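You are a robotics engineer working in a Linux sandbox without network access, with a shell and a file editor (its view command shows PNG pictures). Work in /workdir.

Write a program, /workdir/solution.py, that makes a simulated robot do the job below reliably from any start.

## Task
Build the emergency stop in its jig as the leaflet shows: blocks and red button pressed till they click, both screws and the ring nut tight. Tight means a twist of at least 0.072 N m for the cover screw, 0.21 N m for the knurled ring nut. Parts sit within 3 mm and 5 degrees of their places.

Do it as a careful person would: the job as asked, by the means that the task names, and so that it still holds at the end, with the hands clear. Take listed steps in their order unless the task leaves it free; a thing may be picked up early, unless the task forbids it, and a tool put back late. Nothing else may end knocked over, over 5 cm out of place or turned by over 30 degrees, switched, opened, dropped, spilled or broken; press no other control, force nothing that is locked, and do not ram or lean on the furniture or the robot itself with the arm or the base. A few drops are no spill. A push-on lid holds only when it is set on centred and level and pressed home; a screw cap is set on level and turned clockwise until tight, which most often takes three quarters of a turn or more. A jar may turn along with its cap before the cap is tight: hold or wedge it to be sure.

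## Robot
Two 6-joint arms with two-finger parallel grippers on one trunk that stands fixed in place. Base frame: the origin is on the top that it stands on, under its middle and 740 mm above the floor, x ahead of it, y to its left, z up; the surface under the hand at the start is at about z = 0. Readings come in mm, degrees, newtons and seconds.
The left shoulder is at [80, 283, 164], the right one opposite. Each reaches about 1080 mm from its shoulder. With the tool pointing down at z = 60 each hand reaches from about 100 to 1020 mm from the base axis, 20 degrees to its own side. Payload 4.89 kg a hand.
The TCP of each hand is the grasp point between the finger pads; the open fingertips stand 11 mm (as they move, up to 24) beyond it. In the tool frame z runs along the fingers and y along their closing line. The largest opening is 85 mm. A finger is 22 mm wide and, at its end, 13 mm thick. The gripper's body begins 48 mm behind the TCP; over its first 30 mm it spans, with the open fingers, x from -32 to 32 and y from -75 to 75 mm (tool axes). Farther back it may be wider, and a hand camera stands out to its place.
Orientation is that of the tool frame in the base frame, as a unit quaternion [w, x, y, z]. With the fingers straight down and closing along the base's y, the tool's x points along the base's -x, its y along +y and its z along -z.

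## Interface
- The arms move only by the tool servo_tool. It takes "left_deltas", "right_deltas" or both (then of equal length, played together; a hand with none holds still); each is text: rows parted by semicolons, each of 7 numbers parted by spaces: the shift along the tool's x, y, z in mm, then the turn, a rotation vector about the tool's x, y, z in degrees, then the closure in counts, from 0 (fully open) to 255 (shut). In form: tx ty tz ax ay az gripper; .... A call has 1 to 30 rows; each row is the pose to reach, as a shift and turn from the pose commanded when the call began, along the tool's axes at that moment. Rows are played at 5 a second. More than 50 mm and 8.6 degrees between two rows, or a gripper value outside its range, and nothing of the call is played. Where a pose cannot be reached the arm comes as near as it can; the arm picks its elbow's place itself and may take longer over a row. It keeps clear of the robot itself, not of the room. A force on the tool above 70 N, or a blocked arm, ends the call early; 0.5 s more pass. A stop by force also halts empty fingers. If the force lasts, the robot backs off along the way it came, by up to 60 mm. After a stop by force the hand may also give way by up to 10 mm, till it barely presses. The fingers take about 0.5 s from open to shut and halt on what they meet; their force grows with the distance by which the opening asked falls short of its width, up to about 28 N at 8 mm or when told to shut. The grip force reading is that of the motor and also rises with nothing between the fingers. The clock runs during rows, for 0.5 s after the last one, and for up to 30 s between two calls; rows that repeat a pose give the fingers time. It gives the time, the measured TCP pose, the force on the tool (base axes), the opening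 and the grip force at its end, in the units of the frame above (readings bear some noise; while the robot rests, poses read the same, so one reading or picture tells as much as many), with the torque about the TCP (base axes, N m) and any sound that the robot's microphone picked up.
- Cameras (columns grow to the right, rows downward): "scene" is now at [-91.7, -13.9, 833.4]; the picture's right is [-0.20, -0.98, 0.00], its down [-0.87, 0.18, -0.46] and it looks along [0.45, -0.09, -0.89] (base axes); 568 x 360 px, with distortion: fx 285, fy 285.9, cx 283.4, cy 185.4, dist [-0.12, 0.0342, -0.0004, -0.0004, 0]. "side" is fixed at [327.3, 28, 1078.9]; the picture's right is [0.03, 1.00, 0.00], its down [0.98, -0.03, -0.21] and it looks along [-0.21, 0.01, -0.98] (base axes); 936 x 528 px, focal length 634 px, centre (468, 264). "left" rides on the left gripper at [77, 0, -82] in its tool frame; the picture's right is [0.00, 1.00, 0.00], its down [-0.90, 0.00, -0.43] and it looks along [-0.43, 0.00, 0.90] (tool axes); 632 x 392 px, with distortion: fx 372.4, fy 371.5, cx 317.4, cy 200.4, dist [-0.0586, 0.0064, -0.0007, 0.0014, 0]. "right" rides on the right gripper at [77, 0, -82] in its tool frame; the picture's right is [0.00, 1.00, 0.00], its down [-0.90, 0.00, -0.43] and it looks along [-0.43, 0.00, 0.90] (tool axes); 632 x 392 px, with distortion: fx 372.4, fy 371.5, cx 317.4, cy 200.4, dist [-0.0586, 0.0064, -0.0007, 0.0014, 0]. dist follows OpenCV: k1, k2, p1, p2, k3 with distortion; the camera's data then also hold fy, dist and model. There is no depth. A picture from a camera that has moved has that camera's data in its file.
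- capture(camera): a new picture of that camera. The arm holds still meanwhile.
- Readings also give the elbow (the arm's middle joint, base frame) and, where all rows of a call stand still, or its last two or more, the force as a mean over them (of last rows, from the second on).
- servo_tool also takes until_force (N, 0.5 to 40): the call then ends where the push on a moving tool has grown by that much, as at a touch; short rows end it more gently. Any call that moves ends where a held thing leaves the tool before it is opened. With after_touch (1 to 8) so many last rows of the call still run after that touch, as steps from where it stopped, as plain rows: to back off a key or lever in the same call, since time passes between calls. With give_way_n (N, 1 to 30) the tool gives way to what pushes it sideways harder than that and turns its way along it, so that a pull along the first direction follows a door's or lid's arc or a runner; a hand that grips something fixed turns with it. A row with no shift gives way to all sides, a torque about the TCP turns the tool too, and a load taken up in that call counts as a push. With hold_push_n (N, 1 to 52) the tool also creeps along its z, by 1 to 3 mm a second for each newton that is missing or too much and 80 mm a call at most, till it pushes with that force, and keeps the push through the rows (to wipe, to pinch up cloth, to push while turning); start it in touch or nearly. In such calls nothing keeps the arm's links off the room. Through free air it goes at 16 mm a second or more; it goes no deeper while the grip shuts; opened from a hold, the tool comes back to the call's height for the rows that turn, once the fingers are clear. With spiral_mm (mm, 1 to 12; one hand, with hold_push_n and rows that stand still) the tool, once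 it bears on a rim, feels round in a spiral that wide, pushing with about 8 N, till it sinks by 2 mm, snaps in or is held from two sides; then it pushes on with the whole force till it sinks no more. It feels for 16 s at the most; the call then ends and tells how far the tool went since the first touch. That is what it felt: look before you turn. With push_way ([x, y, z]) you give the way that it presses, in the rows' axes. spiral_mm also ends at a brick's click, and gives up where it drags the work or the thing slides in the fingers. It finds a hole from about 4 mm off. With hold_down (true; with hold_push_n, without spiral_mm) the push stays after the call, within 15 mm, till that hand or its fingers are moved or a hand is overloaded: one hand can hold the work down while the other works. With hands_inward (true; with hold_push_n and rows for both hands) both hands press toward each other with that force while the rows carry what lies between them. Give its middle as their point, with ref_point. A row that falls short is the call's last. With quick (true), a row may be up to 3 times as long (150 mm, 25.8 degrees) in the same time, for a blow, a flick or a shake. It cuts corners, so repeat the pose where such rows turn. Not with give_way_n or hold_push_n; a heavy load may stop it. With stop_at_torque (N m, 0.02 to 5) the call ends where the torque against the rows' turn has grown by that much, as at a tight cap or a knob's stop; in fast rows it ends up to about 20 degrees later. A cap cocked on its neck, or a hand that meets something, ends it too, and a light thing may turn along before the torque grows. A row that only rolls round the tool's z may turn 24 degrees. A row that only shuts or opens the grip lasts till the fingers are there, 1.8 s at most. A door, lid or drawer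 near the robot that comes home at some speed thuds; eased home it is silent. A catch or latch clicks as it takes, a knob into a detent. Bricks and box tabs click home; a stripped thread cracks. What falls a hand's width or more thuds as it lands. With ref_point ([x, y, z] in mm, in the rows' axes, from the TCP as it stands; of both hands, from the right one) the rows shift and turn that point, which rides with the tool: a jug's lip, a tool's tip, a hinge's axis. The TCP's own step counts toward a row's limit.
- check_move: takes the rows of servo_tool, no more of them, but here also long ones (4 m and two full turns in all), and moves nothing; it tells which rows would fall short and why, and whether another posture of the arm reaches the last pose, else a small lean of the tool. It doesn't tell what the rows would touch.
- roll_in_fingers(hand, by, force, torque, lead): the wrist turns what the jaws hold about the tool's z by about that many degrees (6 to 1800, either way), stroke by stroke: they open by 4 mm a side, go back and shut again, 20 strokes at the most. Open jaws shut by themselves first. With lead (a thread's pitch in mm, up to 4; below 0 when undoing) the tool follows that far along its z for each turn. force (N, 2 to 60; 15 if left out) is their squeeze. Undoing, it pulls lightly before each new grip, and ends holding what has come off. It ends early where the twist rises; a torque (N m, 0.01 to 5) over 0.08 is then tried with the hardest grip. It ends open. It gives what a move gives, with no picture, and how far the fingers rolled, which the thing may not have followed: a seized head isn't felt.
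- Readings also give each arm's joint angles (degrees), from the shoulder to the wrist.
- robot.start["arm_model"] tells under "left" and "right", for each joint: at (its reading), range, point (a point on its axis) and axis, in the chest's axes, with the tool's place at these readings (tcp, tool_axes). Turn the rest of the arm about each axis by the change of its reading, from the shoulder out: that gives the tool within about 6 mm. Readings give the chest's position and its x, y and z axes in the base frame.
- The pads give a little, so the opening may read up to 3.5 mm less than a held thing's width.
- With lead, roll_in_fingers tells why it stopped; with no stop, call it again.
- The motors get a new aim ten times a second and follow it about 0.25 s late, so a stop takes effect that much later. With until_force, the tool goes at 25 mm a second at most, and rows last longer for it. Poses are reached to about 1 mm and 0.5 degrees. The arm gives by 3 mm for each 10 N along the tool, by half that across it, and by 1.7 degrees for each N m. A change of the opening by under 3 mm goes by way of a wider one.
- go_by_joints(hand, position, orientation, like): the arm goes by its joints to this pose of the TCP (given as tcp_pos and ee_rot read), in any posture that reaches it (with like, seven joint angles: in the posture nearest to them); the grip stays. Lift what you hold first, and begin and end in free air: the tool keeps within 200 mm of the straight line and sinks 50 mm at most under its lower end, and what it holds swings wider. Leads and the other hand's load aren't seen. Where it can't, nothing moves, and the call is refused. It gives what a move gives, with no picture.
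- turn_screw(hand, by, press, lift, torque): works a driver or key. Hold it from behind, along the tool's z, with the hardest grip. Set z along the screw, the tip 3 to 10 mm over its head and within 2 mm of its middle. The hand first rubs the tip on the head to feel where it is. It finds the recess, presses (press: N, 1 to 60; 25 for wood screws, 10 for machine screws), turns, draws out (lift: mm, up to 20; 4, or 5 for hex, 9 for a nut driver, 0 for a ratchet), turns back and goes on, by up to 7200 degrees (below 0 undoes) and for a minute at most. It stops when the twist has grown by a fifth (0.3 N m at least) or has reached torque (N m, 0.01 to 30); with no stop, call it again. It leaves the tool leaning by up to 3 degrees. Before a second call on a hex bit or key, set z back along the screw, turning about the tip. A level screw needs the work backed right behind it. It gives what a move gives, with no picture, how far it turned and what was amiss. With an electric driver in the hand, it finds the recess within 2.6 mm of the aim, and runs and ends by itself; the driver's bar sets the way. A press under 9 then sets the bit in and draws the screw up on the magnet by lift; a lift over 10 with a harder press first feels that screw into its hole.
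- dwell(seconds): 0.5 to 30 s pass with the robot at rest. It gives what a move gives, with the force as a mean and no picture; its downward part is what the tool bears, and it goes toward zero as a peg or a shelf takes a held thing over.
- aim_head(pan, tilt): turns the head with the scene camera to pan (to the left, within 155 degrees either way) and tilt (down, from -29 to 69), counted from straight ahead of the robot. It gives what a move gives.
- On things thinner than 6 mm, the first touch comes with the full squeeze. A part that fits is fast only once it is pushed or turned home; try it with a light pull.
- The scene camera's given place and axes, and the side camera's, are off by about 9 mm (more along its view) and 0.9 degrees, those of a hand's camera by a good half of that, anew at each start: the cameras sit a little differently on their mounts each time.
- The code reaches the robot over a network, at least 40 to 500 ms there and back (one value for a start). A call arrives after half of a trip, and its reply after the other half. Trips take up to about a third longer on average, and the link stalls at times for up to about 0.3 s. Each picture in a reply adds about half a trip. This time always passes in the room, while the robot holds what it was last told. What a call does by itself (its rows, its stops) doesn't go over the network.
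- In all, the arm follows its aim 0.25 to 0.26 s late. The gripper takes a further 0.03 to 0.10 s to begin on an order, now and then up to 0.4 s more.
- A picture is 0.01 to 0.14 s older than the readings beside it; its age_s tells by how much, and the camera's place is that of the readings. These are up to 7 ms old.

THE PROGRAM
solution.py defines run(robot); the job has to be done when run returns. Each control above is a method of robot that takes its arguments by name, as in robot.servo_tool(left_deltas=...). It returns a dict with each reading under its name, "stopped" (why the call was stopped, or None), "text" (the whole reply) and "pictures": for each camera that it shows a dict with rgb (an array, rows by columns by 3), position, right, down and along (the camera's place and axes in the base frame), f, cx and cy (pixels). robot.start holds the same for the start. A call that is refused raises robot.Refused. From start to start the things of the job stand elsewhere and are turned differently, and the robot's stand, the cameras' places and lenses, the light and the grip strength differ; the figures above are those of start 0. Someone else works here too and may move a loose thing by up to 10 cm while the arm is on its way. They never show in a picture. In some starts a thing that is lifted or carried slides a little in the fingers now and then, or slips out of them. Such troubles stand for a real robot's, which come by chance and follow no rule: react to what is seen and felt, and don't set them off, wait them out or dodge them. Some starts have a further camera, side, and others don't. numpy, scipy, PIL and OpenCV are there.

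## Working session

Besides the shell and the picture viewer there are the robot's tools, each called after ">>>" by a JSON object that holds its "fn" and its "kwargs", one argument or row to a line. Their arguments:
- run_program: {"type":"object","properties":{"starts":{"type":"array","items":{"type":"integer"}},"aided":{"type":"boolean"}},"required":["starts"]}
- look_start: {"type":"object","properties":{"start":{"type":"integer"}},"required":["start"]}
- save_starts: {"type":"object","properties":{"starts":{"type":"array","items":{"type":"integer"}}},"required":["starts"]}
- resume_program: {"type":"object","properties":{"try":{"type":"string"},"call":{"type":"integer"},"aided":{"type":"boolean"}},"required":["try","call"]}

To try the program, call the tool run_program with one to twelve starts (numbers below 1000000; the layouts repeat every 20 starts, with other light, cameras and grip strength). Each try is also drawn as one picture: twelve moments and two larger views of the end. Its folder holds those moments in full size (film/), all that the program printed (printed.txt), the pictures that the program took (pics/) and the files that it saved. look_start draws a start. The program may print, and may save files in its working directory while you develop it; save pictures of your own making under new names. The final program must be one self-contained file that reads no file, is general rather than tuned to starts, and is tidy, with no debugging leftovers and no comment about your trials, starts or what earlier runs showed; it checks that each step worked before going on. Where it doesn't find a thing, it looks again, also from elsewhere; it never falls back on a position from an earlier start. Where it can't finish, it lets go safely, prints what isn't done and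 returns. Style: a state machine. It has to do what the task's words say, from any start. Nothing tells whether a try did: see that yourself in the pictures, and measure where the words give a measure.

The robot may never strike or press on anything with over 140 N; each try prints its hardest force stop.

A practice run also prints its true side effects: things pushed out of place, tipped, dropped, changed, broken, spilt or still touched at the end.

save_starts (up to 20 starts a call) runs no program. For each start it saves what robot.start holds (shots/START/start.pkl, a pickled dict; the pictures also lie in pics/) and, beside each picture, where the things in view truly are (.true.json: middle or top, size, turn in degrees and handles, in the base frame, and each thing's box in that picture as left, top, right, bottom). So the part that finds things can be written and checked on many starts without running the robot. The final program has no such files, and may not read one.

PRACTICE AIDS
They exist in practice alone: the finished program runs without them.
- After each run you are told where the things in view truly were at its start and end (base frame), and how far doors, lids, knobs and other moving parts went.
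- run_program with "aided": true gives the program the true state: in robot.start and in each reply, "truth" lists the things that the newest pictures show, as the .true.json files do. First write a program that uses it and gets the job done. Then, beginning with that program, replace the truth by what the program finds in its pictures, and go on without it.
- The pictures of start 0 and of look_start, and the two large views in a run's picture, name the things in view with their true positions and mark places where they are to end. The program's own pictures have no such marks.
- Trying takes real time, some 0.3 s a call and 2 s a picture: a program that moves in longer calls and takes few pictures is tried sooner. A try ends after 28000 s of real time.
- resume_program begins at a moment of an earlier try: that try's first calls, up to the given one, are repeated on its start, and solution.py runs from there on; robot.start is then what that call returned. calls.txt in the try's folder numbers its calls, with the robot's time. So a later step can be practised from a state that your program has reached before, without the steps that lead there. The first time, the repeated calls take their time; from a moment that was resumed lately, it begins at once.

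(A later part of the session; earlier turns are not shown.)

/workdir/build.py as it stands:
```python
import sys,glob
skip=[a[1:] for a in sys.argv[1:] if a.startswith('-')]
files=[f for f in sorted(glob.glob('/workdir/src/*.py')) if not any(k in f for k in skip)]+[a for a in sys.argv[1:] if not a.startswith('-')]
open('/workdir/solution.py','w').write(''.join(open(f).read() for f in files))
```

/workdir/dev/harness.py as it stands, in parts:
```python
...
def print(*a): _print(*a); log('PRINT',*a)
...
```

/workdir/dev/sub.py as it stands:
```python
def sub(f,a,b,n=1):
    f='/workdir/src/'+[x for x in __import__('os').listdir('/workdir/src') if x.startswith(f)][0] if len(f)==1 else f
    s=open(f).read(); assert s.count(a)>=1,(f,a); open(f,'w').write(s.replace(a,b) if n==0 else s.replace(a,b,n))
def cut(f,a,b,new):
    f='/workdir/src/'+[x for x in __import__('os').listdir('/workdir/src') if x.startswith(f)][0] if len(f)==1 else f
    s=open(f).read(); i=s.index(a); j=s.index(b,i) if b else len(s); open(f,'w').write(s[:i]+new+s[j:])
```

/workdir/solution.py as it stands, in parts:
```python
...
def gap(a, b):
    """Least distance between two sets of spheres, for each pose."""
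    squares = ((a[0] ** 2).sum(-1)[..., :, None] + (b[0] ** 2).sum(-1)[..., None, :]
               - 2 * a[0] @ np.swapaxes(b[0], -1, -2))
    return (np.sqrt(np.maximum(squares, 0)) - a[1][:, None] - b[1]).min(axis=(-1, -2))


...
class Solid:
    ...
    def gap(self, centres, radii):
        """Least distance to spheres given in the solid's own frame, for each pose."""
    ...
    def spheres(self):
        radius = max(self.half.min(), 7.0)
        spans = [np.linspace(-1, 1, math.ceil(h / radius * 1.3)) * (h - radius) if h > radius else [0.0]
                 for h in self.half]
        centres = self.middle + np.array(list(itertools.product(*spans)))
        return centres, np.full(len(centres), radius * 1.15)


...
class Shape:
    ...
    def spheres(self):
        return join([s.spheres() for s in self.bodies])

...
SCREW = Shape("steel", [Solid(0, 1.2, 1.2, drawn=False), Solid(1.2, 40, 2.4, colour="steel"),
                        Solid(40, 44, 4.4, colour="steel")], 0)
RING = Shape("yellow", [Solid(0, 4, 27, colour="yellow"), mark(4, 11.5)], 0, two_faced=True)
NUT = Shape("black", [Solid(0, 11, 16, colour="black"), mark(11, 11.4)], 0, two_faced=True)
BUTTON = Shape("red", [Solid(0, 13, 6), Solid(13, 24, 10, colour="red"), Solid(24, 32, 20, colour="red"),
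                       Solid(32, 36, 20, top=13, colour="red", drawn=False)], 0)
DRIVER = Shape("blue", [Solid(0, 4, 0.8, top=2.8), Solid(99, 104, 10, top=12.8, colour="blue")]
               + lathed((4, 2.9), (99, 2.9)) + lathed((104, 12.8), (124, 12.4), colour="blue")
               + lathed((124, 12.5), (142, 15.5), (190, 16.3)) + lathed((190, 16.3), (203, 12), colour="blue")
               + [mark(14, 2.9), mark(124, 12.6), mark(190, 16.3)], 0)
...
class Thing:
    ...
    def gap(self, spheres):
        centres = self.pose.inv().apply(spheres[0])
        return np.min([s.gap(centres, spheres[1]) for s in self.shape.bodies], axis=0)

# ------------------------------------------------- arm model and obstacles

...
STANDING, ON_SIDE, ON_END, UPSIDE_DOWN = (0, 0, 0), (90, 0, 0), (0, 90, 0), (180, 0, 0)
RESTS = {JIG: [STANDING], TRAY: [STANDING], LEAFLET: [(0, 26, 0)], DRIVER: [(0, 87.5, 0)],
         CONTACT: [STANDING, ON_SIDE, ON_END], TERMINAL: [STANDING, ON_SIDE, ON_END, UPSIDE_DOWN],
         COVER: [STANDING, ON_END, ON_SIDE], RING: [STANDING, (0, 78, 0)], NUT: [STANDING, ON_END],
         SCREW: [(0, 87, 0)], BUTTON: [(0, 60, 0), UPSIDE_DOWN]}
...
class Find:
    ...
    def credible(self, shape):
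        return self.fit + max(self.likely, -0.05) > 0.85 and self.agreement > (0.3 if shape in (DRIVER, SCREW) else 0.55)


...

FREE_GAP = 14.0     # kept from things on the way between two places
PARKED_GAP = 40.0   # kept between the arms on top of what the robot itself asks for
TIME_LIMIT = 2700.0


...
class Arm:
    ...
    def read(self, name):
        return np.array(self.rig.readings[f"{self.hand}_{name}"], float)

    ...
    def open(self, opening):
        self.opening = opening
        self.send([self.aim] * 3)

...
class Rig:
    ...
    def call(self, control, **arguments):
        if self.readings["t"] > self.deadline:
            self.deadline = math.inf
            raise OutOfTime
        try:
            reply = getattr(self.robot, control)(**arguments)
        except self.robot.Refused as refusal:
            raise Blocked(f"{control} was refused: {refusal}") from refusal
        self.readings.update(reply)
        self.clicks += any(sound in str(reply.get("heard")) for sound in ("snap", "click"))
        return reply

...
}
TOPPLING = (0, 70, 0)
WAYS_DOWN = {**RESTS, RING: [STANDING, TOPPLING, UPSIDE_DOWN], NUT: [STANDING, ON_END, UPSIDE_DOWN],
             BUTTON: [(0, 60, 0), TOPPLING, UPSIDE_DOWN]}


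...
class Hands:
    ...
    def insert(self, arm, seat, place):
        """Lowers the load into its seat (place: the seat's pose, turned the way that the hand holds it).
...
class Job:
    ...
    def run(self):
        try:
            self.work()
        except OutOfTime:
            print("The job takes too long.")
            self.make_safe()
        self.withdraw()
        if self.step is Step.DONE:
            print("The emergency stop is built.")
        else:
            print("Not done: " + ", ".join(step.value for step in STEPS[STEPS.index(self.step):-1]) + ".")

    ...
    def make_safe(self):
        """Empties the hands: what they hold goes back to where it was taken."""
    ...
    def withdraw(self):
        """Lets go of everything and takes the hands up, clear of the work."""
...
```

```bash
cd /workdir; cat > /tmp/e.py <<'EOF'
exec(open('/workdir/dev/sub.py').read())
sub('d','''        return self.fit + max(self.likely, -0.05) > 0.85 and self.agreement > (0.3 if shape in (DRIVER, SCREW) else 0.55)
''','''        needed = 0.3 if shape in (DRIVER, SCREW) else 0.55
        return self.fit + max(self.likely, -0.05) > 0.85 and self.agreement > needed
''')
sub('f','''TOPPLING = (0, 70, 0)
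WAYS_DOWN = {**RESTS, RING: [STANDING, TOPPLING, UPSIDE_DOWN], NUT: [STANDING, ON_END, UPSIDE_DOWN],
             BUTTON: [(0, 60, 0), TOPPLING, UPSIDE_DOWN]}
''','''TOPPLING = (0, 70, 0)   # let go of at this tilt, a thing falls over
WAYS_DOWN = {           # how a thing may be set down, best first
    **RESTS,
    RING: [STANDING, TOPPLING, UPSIDE_DOWN],
    NUT: [STANDING, ON_END, UPSIDE_DOWN],
    BUTTON: [(0, 60, 0), TOPPLING, UPSIDE_DOWN],
}
''')
sub('e','''TIME_LIMIT = 2700.0
''','''TIME_LIMIT = 3600.0     # seconds
''')
sub('e','''            self.deadline = math.inf
            raise OutOfTime''','''            raise OutOfTime''')
sub('j','''            print("The job takes too long.")
            self.make_safe()
        self.withdraw()
''','''            print("The job takes too long.")
        self.rig.deadline = math.inf
        self.make_safe()
        self.withdraw()
''')
sub('b','''        return np.min([s.gap(centres, spheres[1]) for s in self.shape.bodies], axis=0)
''','''        return np.min([s.gap(centres, spheres[1]) for s in self.shape.bodies], axis=0)

''')
sub('e','''FREE_GAP = 14.0     # kept from things on the way between two places
PARKED_GAP = 40.0   # kept''','''FREE_GAP = 14.0         # kept from things on the way between two places
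PARKED_GAP = 40.0       # kept''')
EOF
python3 /tmp/e.py; python3 build.py; awk 'length>120' solution.py; python3 -m pyflakes solution.py 2>/dev/null; python3 -c "import ast;ast.parse(open('/workdir/solution.py').read())"; grep -n -B4 -- '# -----' solution.py | head -80; python3 -c "
import sys; sys.path.insert(0,'/workdir'); import solution; print('ok')"; rm -rf /tmp/src_046; cp -r src /tmp/src_046
```

```text
41-        super().__init__(f"the {part.name} is not in its seat")
42-        self.part = part
43-
44-
45:# ---------------------------------------------------------------- geometry
--
135-    """A tool pose; lean > 0 swings the fingertips away from the camera."""
136-    return Pose(np.array(p, float), turn([0, 0, yaw]) @ turn([0, -lean, 0]) @ DOWNWARD)
137-
138-
139:# ------------------------------------------------------------------ shapes
--
398-        centres = self.pose.inv().apply(spheres[0])
399-        return np.min([s.gap(centres, spheres[1]) for s in self.shape.bodies], axis=0)
400-
401-
402:# ------------------------------------------------- arm model and obstacles
--
481-        return upper, fore, wrist, gripper
482-
483-
484-
485:# ------------------------------------------------------------------ vision
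--
740-    x, agreements = fit_edges(sightings(JIG, jig_at) + sightings(CASE, case_at), spread, (3, 2, 1.5, 1.5), x)
741-    return nudged(arm.mount, x), jig_at(x), case_at(x), np.reshape(agreements, (2, -1))
742-
743-
744:# ----------------------------------------------------------------- finding
--
1003-        fits.append((joint_overlap(finders, slid(rough, x)) + 0.5 * max(agreements), slid(rough, x)))
1004-    return max(fits, key=lambda fit: fit[0])[1] if fits else None
1005-
1006-
1007:# ------------------------------------------------------------------ motion
--
1343-        """The things whose place is known and that are in no hand."""
1344-        return [t for t in self.things if t.pose is not None and not self.holder(t)]
1345-
1346-
1347:# ------------------------------------------------------------------- grips
--
1615-    return [(upright(*spots[i, :2], 5, yaw) @ rest, max(80 - room[i], 0))
1616-            for i in np.argsort(-room)[:16:4] for yaw in range(0, 360, 45) for rest in rests]
1617-
1618-
1619:# ----------------------------------------------------------------- looking
--
1797-    twins = [pose] + [pose @ upright(yaw=180)] * (shape.period == 180)
1798-    return min(twins, key=other.angle_to)
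1799-
1800-
1801:# ---------------------------------------------------------------- handling
--
2098-            raise Missing(part)
2099-        return len(stops) == 2 and "twist" in stops[-1]
2100-
2101-
2102:# ------------------------------------------------------------- screwdriver
--
2230-            arm.touch(low, 6, 1.5)
2231-        raise Failed("the driver sticks in the screw")
2232-
2233-
2234:# --------------------------------------------------------------------- job
ok
```

```bash
cd /workdir; python3 - <<'EOF'
p='src/c_kin.py'; s=open(p).read().rstrip('\n')+'\n'; open(p,'w').write(s)
EOF
python3 build.py; grep -n -B4 -- '---- vision' solution.py; python3 - <<'EOF'
import re
s=open('/workdir/solution.py').read()
print([s[:m.start()].count('\n') for m in re.finditer(r'\n\n\n\n',s)], [i for i,l in enumerate(s.split('\n')) if l!=l.rstrip()])
EOF
rm -rf /tmp/src_046; cp -r src /tmp/src_046
```

```text
480-        gripper = (self.p[:, None] + tool[0] @ self.R.transpose(0, 2, 1), tool[1])
481-        return upper, fore, wrist, gripper
482-
483-
484:# ------------------------------------------------------------------ vision
[] []
```

>>> {"fn": "run_program", "kwargs": {
  "starts": [224,225,226,227,228,229,230,231,232,233,234,235]
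}}

```text
start 224: the program ran to its end; ended at 1257 s after 418 calls; force stops 0; side effects: none; picture: runs/046_start224/film.png
truly, at the start (base frame, mm): switch cover middle [269.0, 18.0, 25.0], turned 21.0 degrees; legend ring middle [158.0, -165.0, 44.0], turned -90.0 degrees; contact block middle [64.0, 176.0, 21.0], turned -165.0 degrees; contact block middle [306.0, 101.0, 21.0], turned 50.0 degrees; terminal block middle [316.0, 196.0, 20.0], turned 166.0 degrees; knurled ring nut middle [158.0, -245.0, 36.0], turned 90.0 degrees; mushroom button middle [95.0, -245.0, 38.0], turned 90.0 degrees; leaflet middle [507.0, 145.0, 133.0], turned -100.0 degrees; cross screwdriver middle [290.0, -151.0, 15.0], turned -95.0 degrees
truly, at the end (base frame, mm): switch cover middle [131.0, 50.0, 55.0], turned 90.0 degrees; legend ring middle [131.0, 51.0, 66.0], turned -90.0 degrees; contact block middle [130.0, 59.0, 31.0], turned -90.0 degrees; contact block middle [130.0, 41.0, 31.0], turned -90.0 degrees; terminal block middle [130.0, 19.0, 30.0], turned 90.0 degrees; cover screw middle [130.0, 99.0, 46.0], turned 109.0 degrees; cover screw middle [130.0, 1.0, 46.0], turned 106.0 degrees; knurled ring nut middle [131.0, 50.0, 73.0], turned -102.0 degrees; mushroom button middle [131.0, 50.0, 85.0], turned 91.0 degrees; switch case middle [130.0, 49.0, 20.0], turned -90.0 degrees; cross screwdriver middle [291.0, -151.0, 13.0], turned -91.0 degrees; leaflet middle [507.0, 145.0, 133.0], turned -100.0 degrees
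The emergency stop is built.

start 225: the program ran to its end; ended at 1319 s after 486 calls; force stops 0; side effects: none; picture: runs/046_start225/film.png
truly, at the start (base frame, mm): switch cover middle [262.0, -1.0, 25.0], turned -163.0 degrees; legend ring middle [158.0, -165.0, 44.0], turned -90.0 degrees; contact block middle [211.0, 183.0, 21.0], turned 140.0 degrees; contact block middle [237.0, 118.0, 21.0], turned -125.0 degrees; terminal block middle [136.0, 287.0, 20.0], turned 73.0 degrees; cover screw middle [90.0, -150.0, 27.0], turned 90.0 degrees; cover screw middle [90.0, -190.0, 27.0], turned 90.0 degrees; knurled ring nut middle [161.0, -240.0, 36.0], turned 100.0 degrees; mushroom button middle [95.0, -245.0, 38.0], turned 90.0 degrees; leaflet middle [509.0, 141.0, 133.0], turned -88.0 degrees; cross screwdriver middle [365.0, -138.0, 15.0], turned -85.0 degrees
truly, at the end (base frame, mm): switch cover middle [130.0, 51.0, 55.0], turned 90.0 degrees; legend ring middle [130.0, 51.0, 66.0], turned -91.0 degrees; contact block middle [130.0, 59.0, 31.0], turned -90.0 degrees; contact block middle [130.0, 41.0, 31.0], turned 90.0 degrees; terminal block middle [130.0, 19.0, 30.0], turned -90.0 degrees; cover screw middle [130.0, 1.0, 46.0], turned 107.0 degrees; cover screw middle [130.0, 99.0, 46.0], turned 69.0 degrees; knurled ring nut middle [130.0, 51.0, 73.0], turned -96.0 degrees; mushroom button middle [130.0, 51.0, 85.0], turned 90.0 degrees; switch case middle [130.0, 49.0, 20.0], turned -90.0 degrees; cross screwdriver middle [367.0, -139.0, 13.0], turned -81.0 degrees; leaflet middle [509.0, 141.0, 133.0], turned -88.0 degrees
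The emergency stop is built.

start 226: the program ran to its end; ended at 1287 s after 429 calls; force stops 0; side effects: none; picture: runs/046_start226/film.png
truly, at the start (base frame, mm): switch cover middle [268.0, 245.0, 25.0], turned 172.0 degrees; legend ring middle [158.0, -165.0, 44.0], turned -90.0 degrees; contact block middle [226.0, 78.0, 21.0], turned -53.0 degrees; contact block middle [278.0, 158.0, 21.0], turned 64.0 degrees; terminal block middle [302.0, -1.0, 20.0], turned -77.0 degrees; knurled ring nut middle [157.0, -239.0, 36.0], turned 103.0 degrees; mushroom button middle [95.0, -245.0, 38.0], turned 90.0 degrees; leaflet middle [514.0, 145.0, 133.0], turned -77.0 degrees; cross screwdriver middle [253.0, -224.0, 15.0], turned -110.0 degrees; switch case middle [130.0, 49.0, 20.0], turned -90.0 degrees
truly, at the end (base frame, mm): switch cover middle [131.0, 50.0, 55.0], turned -90.0 degrees; legend ring middle [130.0, 50.0, 66.0], turned -90.0 degrees; contact block middle [130.0, 59.0, 31.0], turned -90.0 degrees; contact block middle [130.0, 41.0, 31.0], turned -90.0 degrees; terminal block middle [130.0, 19.0, 30.0], turned -90.0 degrees; cover screw middle [130.0, 99.0, 46.0], turned 106.0 degrees; cover screw middle [130.0, 1.0, 46.0], turned 106.0 degrees; knurled ring nut middle [131.0, 50.0, 73.0], turned 5.0 degrees; mushroom button middle [131.0, 50.0, 85.0], turned 90.0 degrees; switch case middle [130.0, 49.0, 20.0], turned -90.0 degrees; cross screwdriver middle [254.0, -228.0, 13.0], turned -107.0 degrees; leaflet middle [514.0, 145.0, 133.0], turned -77.0 degrees
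The emergency stop is built.

start 227: the program ran to its end; ended at 1503 s after 486 calls; force stops 0; side effects: none; picture: runs/046_start227/film.png
truly, at the start (base frame, mm): switch cover middle [234.0, 230.0, 25.0], turned -103.0 degrees; legend ring middle [158.0, -165.0, 44.0], turned -90.0 degrees; contact block middle [39.0, 174.0, 21.0], turned 145.0 degrees; contact block middle [69.0, 263.0, 21.0], turned -167.0 degrees; terminal block middle [13.0, 284.0, 20.0], turned -68.0 degrees; knurled ring nut middle [159.0, -248.0, 36.0], turned 101.0 degrees; mushroom button middle [95.0, -245.0, 38.0], turned 90.0 degrees; leaflet middle [457.0, -54.0, 133.0], turned -83.0 degrees; cross screwdriver middle [274.0, -215.0, 15.0], turned -76.0 degrees; switch case middle [130.0, 49.0, 20.0], turned -90.0 degrees
truly, at the end (base frame, mm): switch cover middle [130.0, 50.0, 55.0], turned 90.0 degrees; legend ring middle [130.0, 51.0, 66.0], turned -91.0 degrees; contact block middle [130.0, 59.0, 31.0], turned -90.0 degrees; contact block middle [130.0, 41.0, 31.0], turned -90.0 degrees; terminal block middle [130.0, 19.0, 30.0], turned 90.0 degrees; cover screw middle [130.0, 99.0, 46.0], turned 103.0 degrees; cover screw middle [130.0, 1.0, 46.0], turned -77.0 degrees; knurled ring nut middle [130.0, 50.0, 73.0], turned -91.0 degrees; mushroom button middle [130.0, 50.0, 85.0], turned 90.0 degrees; switch case middle [130.0, 49.0, 20.0], turned -90.0 degrees; leaflet middle [457.0, -54.0, 133.0], turned -83.0 degrees; cross screwdriver middle [277.0, -218.0, 13.0], turned -72.0 degrees
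The emergency stop is built.

start 228: the program ran to its end; ended at 1471 s after 482 calls; force stops 0; side effects: none; picture: runs/046_start228/film.png
truly, at the start (base frame, mm): switch cover middle [85.0, -219.0, 25.0], turned 134.0 degrees; legend ring middle [142.0, 165.0, 44.0], turned 90.0 degrees; contact block middle [192.0, -266.0, 21.0], turned -154.0 degrees; contact block middle [253.0, -245.0, 21.0], turned -23.0 degrees; terminal block middle [268.0, -116.0, 20.0], turned 136.0 degrees; cover screw middle [210.0, 150.0, 27.0], turned -90.0 degrees; cover screw middle [210.0, 190.0, 27.0], turned -90.0 degrees; knurled ring nut middle [152.0, 226.0, 36.0], turned -90.0 degrees; mushroom button middle [205.0, 245.0, 38.0], turned -90.0 degrees
truly, at the end (base frame, mm): switch cover middle [171.0, -50.0, 55.0], turned -90.0 degrees; legend ring middle [171.0, -51.0, 66.0], turned 81.0 degrees; contact block middle [170.0, -41.0, 31.0], turned -90.0 degrees; contact block middle [170.0, -59.0, 31.0], turned 90.0 degrees; terminal block middle [170.0, -19.0, 30.0], turned -90.0 degrees; cover screw middle [170.0, -1.0, 46.0], turned -104.0 degrees; cover screw middle [170.0, -99.0, 46.0], turned -98.0 degrees; knurled ring nut middle [171.0, -50.0, 73.0], turned -132.0 degrees; mushroom button middle [171.0, -50.0, 85.0], turned -90.0 degrees; switch case middle [170.0, -49.0, 20.0], turned 90.0 degrees; cross screwdriver middle [26.0, 230.0, 15.0], turned 73.0 degrees; leaflet middle [-177.0, -96.0, 133.0], turned 90.0 degrees
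Trouble with tightening the first screw: the screwdriver has left the left hand
The emergency stop is built.

start 229: the program ran to its end; ended at 1314 s after 465 calls; force stops 0; side effects: none; picture: runs/046_start229/film.png
truly, at the start (base frame, mm): switch cover middle [253.0, 81.0, 25.0], turned -176.0 degrees; legend ring middle [158.0, -165.0, 44.0], turned -90.0 degrees; contact block middle [170.0, -72.0, 21.0], turned 49.0 degrees; contact block middle [210.0, 144.0, 21.0], turned -85.0 degrees; terminal block middle [132.0, 257.0, 20.0], turned 60.0 degrees; knurled ring nut middle [148.0, -249.0, 36.0], turned 96.0 degrees; mushroom button middle [95.0, -245.0, 38.0], turned 90.0 degrees; leaflet middle [517.0, 28.0, 133.0], turned -77.0 degrees; cross screwdriver middle [290.0, -219.0, 15.0], turned -64.0 degrees
truly, at the end (base frame, mm): switch cover middle [130.0, 50.0, 55.0], turned -90.0 degrees; legend ring middle [130.0, 50.0, 66.0], turned -90.0 degrees; contact block middle [130.0, 59.0, 31.0], turned 90.0 degrees; contact block middle [130.0, 41.0, 31.0], turned 90.0 degrees; terminal block middle [130.0, 19.0, 30.0], turned -90.0 degrees; cover screw middle [130.0, 1.0, 46.0], turned 103.0 degrees; cover screw middle [130.0, 99.0, 46.0], turned 107.0 degrees; knurled ring nut middle [130.0, 50.0, 73.0], turned -124.0 degrees; mushroom button middle [130.0, 50.0, 85.0], turned 91.0 degrees; switch case middle [130.0, 49.0, 20.0], turned -90.0 degrees; cross screwdriver middle [293.0, -222.0, 15.0], turned -64.0 degrees; leaflet middle [517.0, 28.0, 133.0], turned -77.0 degrees
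The emergency stop is built.

start 230: the program ran to its end; ended at 1373 s after 491 calls; force stops 0; side effects: none; picture: runs/046_start230/film.png
truly, at the start (base frame, mm): switch cover middle [290.0, 55.0, 25.0], turned -61.0 degrees; legend ring middle [158.0, -165.0, 44.0], turned -90.0 degrees; contact block middle [217.0, 163.0, 21.0], turned -89.0 degrees; contact block middle [248.0, 226.0, 21.0], turned 6.0 degrees; terminal block middle [110.0, 195.0, 20.0], turned -63.0 degrees; knurled ring nut middle [155.0, -231.0, 36.0], turned 117.0 degrees; mushroom button middle [95.0, -245.0, 38.0], turned 90.0 degrees; leaflet middle [517.0, -11.0, 133.0], turned -99.0 degrees; cross screwdriver middle [322.0, -133.0, 15.0], turned -76.0 degrees
truly, at the end (base frame, mm): switch cover middle [130.0, 50.0, 55.0], turned 91.0 degrees; legend ring middle [131.0, 51.0, 66.0], turned -90.0 degrees; contact block middle [130.0, 59.0, 31.0], turned 90.0 degrees; contact block middle [130.0, 41.0, 31.0], turned -90.0 degrees; terminal block middle [130.0, 19.0, 30.0], turned 90.0 degrees; cover screw middle [130.0, 1.0, 46.0], turned 43.0 degrees; cover screw middle [130.0, 99.0, 46.0], turned 103.0 degrees; knurled ring nut middle [130.0, 50.0, 73.0], turned -18.0 degrees; mushroom button middle [130.0, 50.0, 85.0], turned 90.0 degrees; switch case middle [130.0, 49.0, 20.0], turned -90.0 degrees; cross screwdriver middle [323.0, -133.0, 13.0], turned -73.0 degrees; leaflet middle [517.0, -11.0, 133.0], turned -99.0 degrees
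The emergency stop is built.

start 231: the program ran to its end; ended at 1373 s after 495 calls; force stops 0; side effects: none; picture: runs/046_start231/film.png
truly, at the start (base frame, mm): switch cover middle [306.0, -444.0, 25.0], turned 21.0 degrees; legend ring middle [192.0, 115.0, 44.0], turned 90.0 degrees; contact block middle [83.0, -195.0, 21.0], turned -59.0 degrees; contact block middle [179.0, -215.0, 21.0], turned 24.0 degrees; terminal block middle [58.0, -111.0, 20.0], turned -163.0 degrees; cover screw middle [260.0, 100.0, 27.0], turned -90.0 degrees; cover screw middle [260.0, 140.0, 27.0], turned -90.0 degrees; knurled ring nut middle [196.0, 195.0, 36.0], turned -89.0 degrees; mushroom button middle [255.0, 195.0, 38.0], turned -90.0 degrees
truly, at the end (base frame, mm): switch cover middle [220.0, -100.0, 55.0], turned 90.0 degrees; legend ring middle [220.0, -101.0, 66.0], turned 90.0 degrees; contact block middle [220.0, -109.0, 31.0], turned 90.0 degrees; contact block middle [220.0, -91.0, 31.0], turned 90.0 degrees; terminal block middle [220.0, -69.0, 30.0], turned -90.0 degrees; cover screw middle [220.0, -51.0, 46.0], turned 104.0 degrees; cover screw middle [220.0, -149.0, 46.0], turned 103.0 degrees; knurled ring nut middle [220.0, -100.0, 73.0], turned 108.0 degrees; mushroom button middle [220.0, -100.0, 85.0], turned -89.0 degrees; switch case middle [220.0, -98.0, 20.0], turned 90.0 degrees; cross screwdriver middle [97.0, 133.0, 13.0], turned 92.0 degrees; leaflet middle [-171.0, -179.0, 133.0], turned 89.0 degrees
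The emergency stop is built.

start 232: the program ran to its end; ended at 1269 s after 420 calls; force stops 0; side effects: none; picture: runs/046_start232/film.png
truly, at the start (base frame, mm): switch cover middle [234.0, 420.0, 25.0], turned -156.0 degrees; legend ring middle [158.0, -165.0, 44.0], turned -90.0 degrees; contact block middle [227.0, 179.0, 21.0], turned -34.0 degrees; contact block middle [-6.0, 283.0, 21.0], turned 9.0 degrees; terminal block middle [93.0, 201.0, 20.0], turned -178.0 degrees; knurled ring nut middle [164.0, -254.0, 36.0], turned -58.0 degrees; mushroom button middle [95.0, -245.0, 38.0], turned 90.0 degrees; leaflet middle [477.0, 12.0, 133.0], turned -87.0 degrees; cross screwdriver middle [253.0, -75.0, 15.0], turned -101.0 degrees
truly, at the end (base frame, mm): switch cover middle [129.0, 49.0, 55.0], turned -90.0 degrees; legend ring middle [129.0, 50.0, 66.0], turned -90.0 degrees; contact block middle [130.0, 59.0, 31.0], turned -90.0 degrees; contact block middle [130.0, 41.0, 31.0], turned -90.0 degrees; terminal block middle [130.0, 19.0, 30.0], turned -90.0 degrees; cover screw middle [130.0, 99.0, 46.0], turned -104.0 degrees; cover screw middle [130.0, 1.0, 46.0], turned 49.0 degrees; knurled ring nut middle [129.0, 49.0, 73.0], turned -41.0 degrees; mushroom button middle [129.0, 49.0, 85.0], turned 90.0 degrees; switch case middle [130.0, 48.0, 20.0], turned -90.0 degrees; cross screwdriver middle [254.0, -79.0, 13.0], turned -98.0 degrees; leaflet middle [477.0, 12.0, 133.0], turned -87.0 degrees
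The emergency stop is built.

start 233: the program ran to its end; ended at 1361 s after 491 calls; force stops 0; side effects: none; picture: runs/046_start233/film.png
truly, at the start (base frame, mm): switch cover middle [291.0, 141.0, 25.0], turned 133.0 degrees; legend ring middle [158.0, -165.0, 44.0], turned -90.0 degrees; contact block middle [218.0, -35.0, 21.0], turned 118.0 degrees; contact block middle [64.0, 241.0, 21.0], turned -150.0 degrees; terminal block middle [46.0, 185.0, 20.0], turned 37.0 degrees; knurled ring nut middle [153.0, -226.0, 36.0], turned 95.0 degrees; mushroom button middle [95.0, -245.0, 38.0], turned 90.0 degrees; leaflet middle [523.0, 16.0, 133.0], turned -85.0 degrees
truly, at the end (base frame, mm): switch cover middle [130.0, 50.0, 55.0], turned -90.0 degrees; legend ring middle [130.0, 50.0, 66.0], turned -91.0 degrees; contact block middle [130.0, 59.0, 31.0], turned 90.0 degrees; terminal block middle [130.0, 19.0, 30.0], turned 90.0 degrees; cover screw middle [130.0, 1.0, 46.0], turned -138.0 degrees; cover screw middle [130.0, 99.0, 46.0], turned 95.0 degrees; knurled ring nut middle [130.0, 50.0, 73.0], turned -82.0 degrees; mushroom button middle [130.0, 50.0, 85.0], turned 90.0 degrees; switch case middle [130.0, 48.0, 20.0], turned -90.0 degrees; cross screwdriver middle [282.0, -128.0, 13.0], turned -81.0 degrees; leaflet middle [523.0, 16.0, 133.0], turned -85.0 degrees
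The emergency stop is built.

start 234: the program ran to its end; ended at 1422 s after 469 calls; force stops 0; side effects: none; picture: runs/046_start234/film.png
truly, at the start (base frame, mm): switch cover middle [271.0, 350.0, 25.0], turned -1.0 degrees; legend ring middle [158.0, -65.0, 44.0], turned -90.0 degrees; contact block middle [280.0, 128.0, 21.0], turned -174.0 degrees; contact block middle [-4.0, 159.0, 21.0], turned 168.0 degrees; terminal block middle [24.0, 259.0, 20.0], turned -56.0 degrees; knurled ring nut middle [161.0, -132.0, 36.0], turned 89.0 degrees; mushroom button middle [95.0, -145.0, 38.0], turned 90.0 degrees; leaflet middle [449.0, 42.0, 133.0], turned -82.0 degrees; cross screwdriver middle [246.0, -111.0, 15.0], turned -81.0 degrees; switch case middle [130.0, 149.0, 20.0], turned -90.0 degrees
truly, at the end (base frame, mm): switch cover middle [131.0, 149.0, 55.0], turned -90.0 degrees; legend ring middle [130.0, 149.0, 66.0], turned -90.0 degrees; contact block middle [130.0, 141.0, 31.0], turned 90.0 degrees; contact block middle [130.0, 159.0, 31.0], turned 90.0 degrees; terminal block middle [130.0, 119.0, 30.0], turned -90.0 degrees; cover screw middle [130.0, 101.0, 46.0], turned -47.0 degrees; cover screw middle [130.0, 199.0, 46.0], turned 115.0 degrees; knurled ring nut middle [131.0, 149.0, 73.0], turned 101.0 degrees; mushroom button middle [131.0, 149.0, 85.0], turned 90.0 degrees; switch case middle [130.0, 148.0, 20.0], turned -90.0 degrees; cross screwdriver middle [247.0, -111.0, 13.0], turned -80.0 degrees; leaflet middle [449.0, 42.0, 133.0], turned -82.0 degrees
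The emergency stop is built.

start 235: the program ran to its end; ended at 1283 s after 475 calls; force stops 0; side effects: none; picture: runs/046_start235/film.png
truly, at the start (base frame, mm): switch cover middle [98.0, 230.0, 25.0], turned -22.0 degrees; legend ring middle [158.0, -165.0, 44.0], turned -90.0 degrees; contact block middle [232.0, -23.0, 21.0], turned 145.0 degrees; contact block middle [228.0, 194.0, 21.0], turned 27.0 degrees; terminal block middle [226.0, 47.0, 20.0], turned 173.0 degrees; knurled ring nut middle [160.0, -238.0, 36.0], turned -9.0 degrees; mushroom button middle [95.0, -245.0, 38.0], turned 90.0 degrees; leaflet middle [481.0, 126.0, 133.0], turned -98.0 degrees; cross screwdriver middle [266.0, -199.0, 15.0], turned -99.0 degrees
truly, at the end (base frame, mm): switch cover middle [130.0, 50.0, 55.0], turned -90.0 degrees; legend ring middle [129.0, 51.0, 66.0], turned -90.0 degrees; contact block middle [130.0, 59.0, 31.0], turned 90.0 degrees; contact block middle [130.0, 41.0, 31.0], turned 90.0 degrees; terminal block middle [130.0, 19.0, 30.0], turned 90.0 degrees; cover screw middle [130.0, 1.0, 46.0], turned -75.0 degrees; cover screw middle [130.0, 99.0, 46.0], turned -102.0 degrees; knurled ring nut middle [130.0, 50.0, 73.0], turned 162.0 degrees; mushroom button middle [130.0, 50.0, 85.0], turned 91.0 degrees; switch case middle [130.0, 49.0, 20.0], turned -90.0 degrees; cross screwdriver middle [264.0, -205.0, 13.0], turned -96.0 degrees; leaflet middle [481.0, 126.0, 133.0], turned -98.0 degrees
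The emergency stop is built.
```

View /workdir/runs/046_start233/film.png

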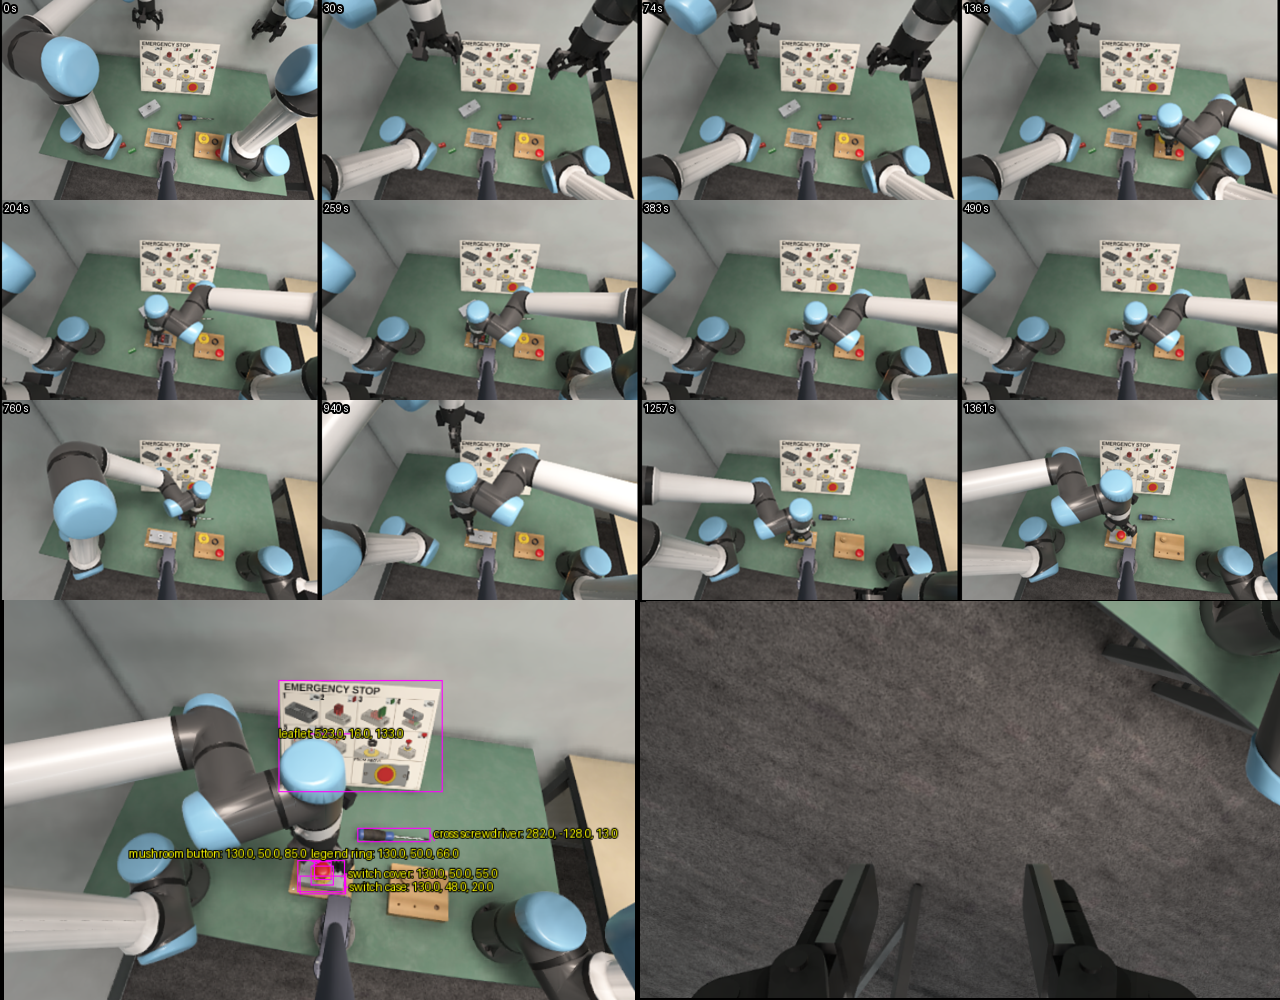

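View /workdir/runs/046_start228/film.png

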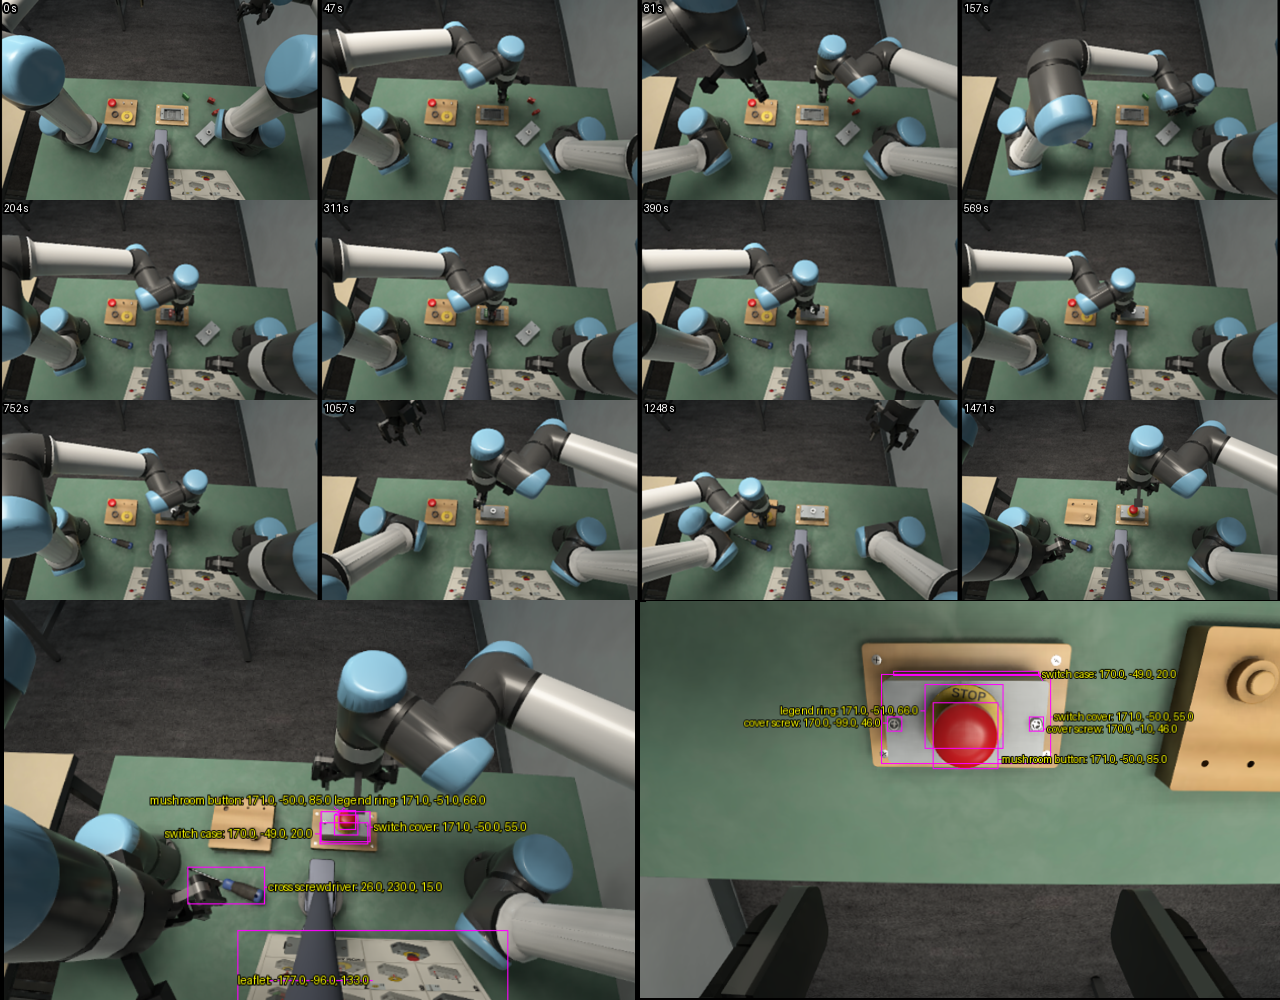

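```bash
cd /workdir; ls runs/046_start233 runs/046_start233/film; ls runs/046_start233/pics | head -5; ls runs/046_start233/pics | wc -l; head -c 1500 runs/046_start233/calls.txt; for d in runs/046*; do echo $d $(grep -ci -E 'snap|click' $d/calls.txt) $(grep -ci thud $d/calls.txt); done
```

```text
runs/046_start233:
calls.txt
film
film.png
pics
printed.txt
solution.py

runs/046_start233/film:
00_0s.png
01_30s.png
02_74s.png
03_136s.png
04_204s.png
05_259s.png
06_383s.png
07_490s.png
08_760s.png
09_940s.png
10_1257s.png
11_1361s.png
000_left.json
000_left.png
000_right.json
000_right.png
000_scene.json
108
1 1.3 s servo_tool
2 2.9 s servo_tool
3 8.1 s servo_tool
4 9.6 s servo_tool
5 9.8 s capture
6 15.2 s servo_tool
7 16.9 s servo_tool
8 17.1 s capture
9 22.6 s servo_tool
10 24.1 s servo_tool
11 24.4 s capture
12 29.8 s servo_tool
13 31.3 s servo_tool
14 31.5 s capture
15 39.6 s servo_tool
16 39.9 s capture
17 44.6 s servo_tool
18 44.8 s capture
19 50.7 s servo_tool
20 54.7 s servo_tool
21 55.0 s capture
22 59.6 s servo_tool
23 59.8 s capture
24 66.3 s servo_tool
25 68.8 s servo_tool
26 69.0 s capture
27 74.3 s servo_tool
28 77.7 s servo_tool
29 78.0 s capture
30 82.7 s servo_tool
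31 83.0 s capture
32 87.5 s servo_tool
33 87.7 s capture
34 92.2 s servo_tool
35 92.4 s capture
36 98.6 s servo_tool
37 103.6 s servo_tool
38 103.8 s capture
39 136.3 s servo_tool
40 136.5 s capture
41 143.5 s servo_tool
42 149.0 s servo_tool
43 153.9 s servo_tool
44 154.1 s capture
45 160.2 s servo_tool
46 161.2 s servo_tool
47 162.7 s servo_tool
48 164.4 s servo_tool
49 169.4 s servo_tool
50 169.6 s capture
51 170.7 s servo_tool
52 173.6 s servo_tool
53 174.6 s servo_tool
54 177.4 s servo_tool
55 178.9 s servo_tool
56 180.0 s servo_tool
57 180.3 s capture
58 184.1 s servo_tool
59 184.3 s capture
60 192.9 s servo_tool
61 194.0 s servo_tool
62 195.0 s servo_tool
63 195.9 s servo_tool
64 197.4 s servo_tool
65 199.2 s servo_tool
66 202.4 s servo_tool
67 202.6 s capture
68 203.7 s servo_tool
69 206.6 s servo_tool
70 207.6 s servo_tool
71 210.4 s servo_tool
72 211.9 s servo_tool
73 213.3 s servo_tool
74 2runs/046_start224 0 0
runs/046_start225 0 0
runs/046_start226 0 0
runs/046_start227 0 0
runs/046_start228 0 0
runs/046_start229 0 0
runs/046_start230 0 0
runs/046_start231 0 0
runs/046_start232 0 0
runs/046_start233 0 0
runs/046_start234 0 0
runs/046_start235 0 0
```

```bash
cd /workdir; cat mont.py; ls runs/046_start228/pics/*.png | wc -l; ls runs/046_start228/pics/*.png | tail -16; ls runs/046_start233/pics/*.png | sed -n 20,40p; tail -n 100 runs/046_start228/calls.txt | awk '{printf "%s:%s:%s ",$1,$2,$4}'
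```

```text
import sys,pickle,cv2,numpy as np
def load(f):
    if f.endswith('.pkl'):
        o=pickle.load(open(f,'rb')); p=o['picture'] if 'picture' in o else list(o['pictures'].values())[0]; return p['rgb'][:,:,::-1].copy()
    return cv2.imread(f)
a=sys.argv[1:]; cols=int(a[0]); sc=float(a[1]); flip=a[2]=='f'; ims=[]
for f in a[3:]:
    crop=None
    if ':' in f: f,c=f.split(':'); crop=list(map(int,c.split(',')))
    im=load(f)
    if crop: im=im[crop[1]:crop[3],crop[0]:crop[2]]
    if flip: im=im[::-1,::-1]
    im=cv2.resize(im,None,fx=sc,fy=sc,interpolation=cv2.INTER_CUBIC if sc>1 else cv2.INTER_AREA)
    cv2.putText(im,f[-26:-4],(4,14),0,0.45,(0,255,255),1)
    ims.append(im)
h=max(i.shape[0] for i in ims); w=max(i.shape[1] for i in ims)
ims=[cv2.copyMakeBorder(i,0,h-i.shape[0],0,w-i.shape[1],0) for i in ims]
while len(ims)%cols: ims.append(ims[0]*0)
cv2.imwrite('/workdir/v/a.png',np.vstack([np.hstack(ims[i:i+cols]) for i in range(0,len(ims),cols)]))
62
runs/046_start228/pics/320_right.png
runs/046_start228/pics/351_right.png
runs/046_start228/pics/398_right.png
runs/046_start228/pics/441_right.png
runs/046_start228/pics/451_left.png
runs/046_start228/pics/455_left.png
runs/046_start228/pics/458_left.png
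runs/046_start228/pics/465_left.png
runs/046_start228/pics/472_left.png
runs/046_start228/pics/475_right.png
runs/046_start228/pics/482_right.png
runs/046_start228/pics/515_right.png
runs/046_start228/pics/521_right.png
runs/046_start228/pics/528_right.png
runs/046_start228/pics/530_right.png
runs/046_start228/pics/532_right.png
runs/046_start233/pics/059_right.png
runs/046_start233/pics/067_right.png
runs/046_start233/pics/075_right.png
runs/046_start233/pics/077_right.png
runs/046_start233/pics/086_right.png
runs/046_start233/pics/094_right.png
runs/046_start233/pics/097_right.png
runs/046_start233/pics/104_right.png
runs/046_start233/pics/111_right.png
runs/046_start233/pics/133_right.png
runs/046_start233/pics/141_right.png
runs/046_start233/pics/148_right.png
runs/046_start233/pics/151_right.png
runs/046_start233/pics/160_right.png
runs/046_start233/pics/215_left.png
runs/046_start233/pics/221_left.png
runs/046_start233/pics/254_left.png
runs/046_start233/pics/263_left.png
runs/046_start233/pics/280_right.png
runs/046_start233/pics/329_right.png
runs/046_start233/pics/358_right.png
383:1157.5:dwell 384:1158.7:dwell 385:1159.9:servo_tool 386:1161.3:servo_tool 387:1162.6:dwell 388:1163.9:dwell 389:1165.2:dwell 390:1166.5:dwell 391:1167.7:dwell 392:1182.1:servo_tool 393:1182.3:capture 394:1187.8:servo_tool 395:1193.0:servo_tool 396:1194.0:servo_tool 397:1195.5:servo_tool 398:1197.1:servo_tool 399:1198.8:servo_tool 400:1200.2:servo_tool 401:1203.3:servo_tool 402:1207.8:servo_tool 403:1208.1:capture 404:1210.3:servo_tool 405:1212.9:servo_tool 406:1214.2:servo_tool 407:1214.5:capture 408:1237.7:servo_tool 409:1239.7:servo_tool 410:1240.0:capture 411:1248.3:servo_tool 412:1249.3:servo_tool 413:1250.8:servo_tool 414:1252.6:servo_tool 415:1255.9:servo_tool 416:1256.1:capture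 417:1257.4:servo_tool 418:1258.9:servo_tool 419:1259.9:servo_tool 420:1263.6:servo_tool 421:1265.2:servo_tool 422:1266.4:servo_tool 423:1266.6:capture 424:1273.0:servo_tool 425:1277.6:servo_tool 426:1277.9:capture 427:1284.2:servo_tool 428:1285.2:servo_tool 429:1286.2:servo_tool 430:1287.8:servo_tool 431:1289.6:servo_tool 432:1293.1:servo_tool 433:1293.4:capture 434:1294.6:servo_tool 435:1296.1:servo_tool 436:1297.3:servo_tool 437:1300.2:servo_tool 438:1301.8:servo_tool 439:1303.2:servo_tool 440:1305.4:servo_tool 441:1308.4:servo_tool 442:1309.4:servo_tool 443:1336.5:roll_in_fingers 444:1338.1:servo_tool 445:1339.1:servo_tool 446:1340.1:servo_tool 447:1341.1:servo_tool 448:1369.2:roll_in_fingers 449:1370.8:servo_tool 450:1371.8:servo_tool 451:1372.7:servo_tool 452:1373.7:servo_tool 453:1401.0:roll_in_fingers 454:1402.6:servo_tool 455:1403.6:servo_tool 456:1404.5:servo_tool 457:1416.2:roll_in_fingers 458:1417.8:servo_tool 459:1419.0:servo_tool 460:1431.1:roll_in_fingers 461:1432.7:servo_tool 462:1434.1:servo_tool 463:1438.8:servo_tool 464:1439.0:capture 465:1444.7:servo_tool 466:1445.7:servo_tool 467:1447.3:servo_tool 468:1449.1:servo_tool 469:1453.0:servo_tool 470:1453.2:capture 471:1454.4:servo_tool 472:1456.0:servo_tool 473:1457.0:servo_tool 474:1461.0:servo_tool 475:1462.6:servo_tool 476:1463.8:servo_tool 477:1464.1:capture 478:1466.0:servo_tool 479:1466.3:capture 480:1468.4:servo_tool 481:1468.6:capture 482:1470.7:servo_tool 
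```

```bash
cd /workdir; P=runs/046_start228/pics; Q=runs/046_start233/pics; python3 mont.py 3 0.7 n $P/465_left.png $P/472_left.png $P/475_right.png $P/482_right.png $P/515_right.png $P/521_right.png $P/528_right.png $Q/104_right.png $Q/111_right.png; python3 mont.py 3 0.7 n $P/458_left.png $P/465_left.png $P/472_left.png $P/475_right.png $P/482_right.png $P/521_right.png $P/528_right.png $Q/104_right.png $Q/111_right.png; ls v | head -30
```

```text
a.png
col.pkl
p1.txt
p2.txt
```

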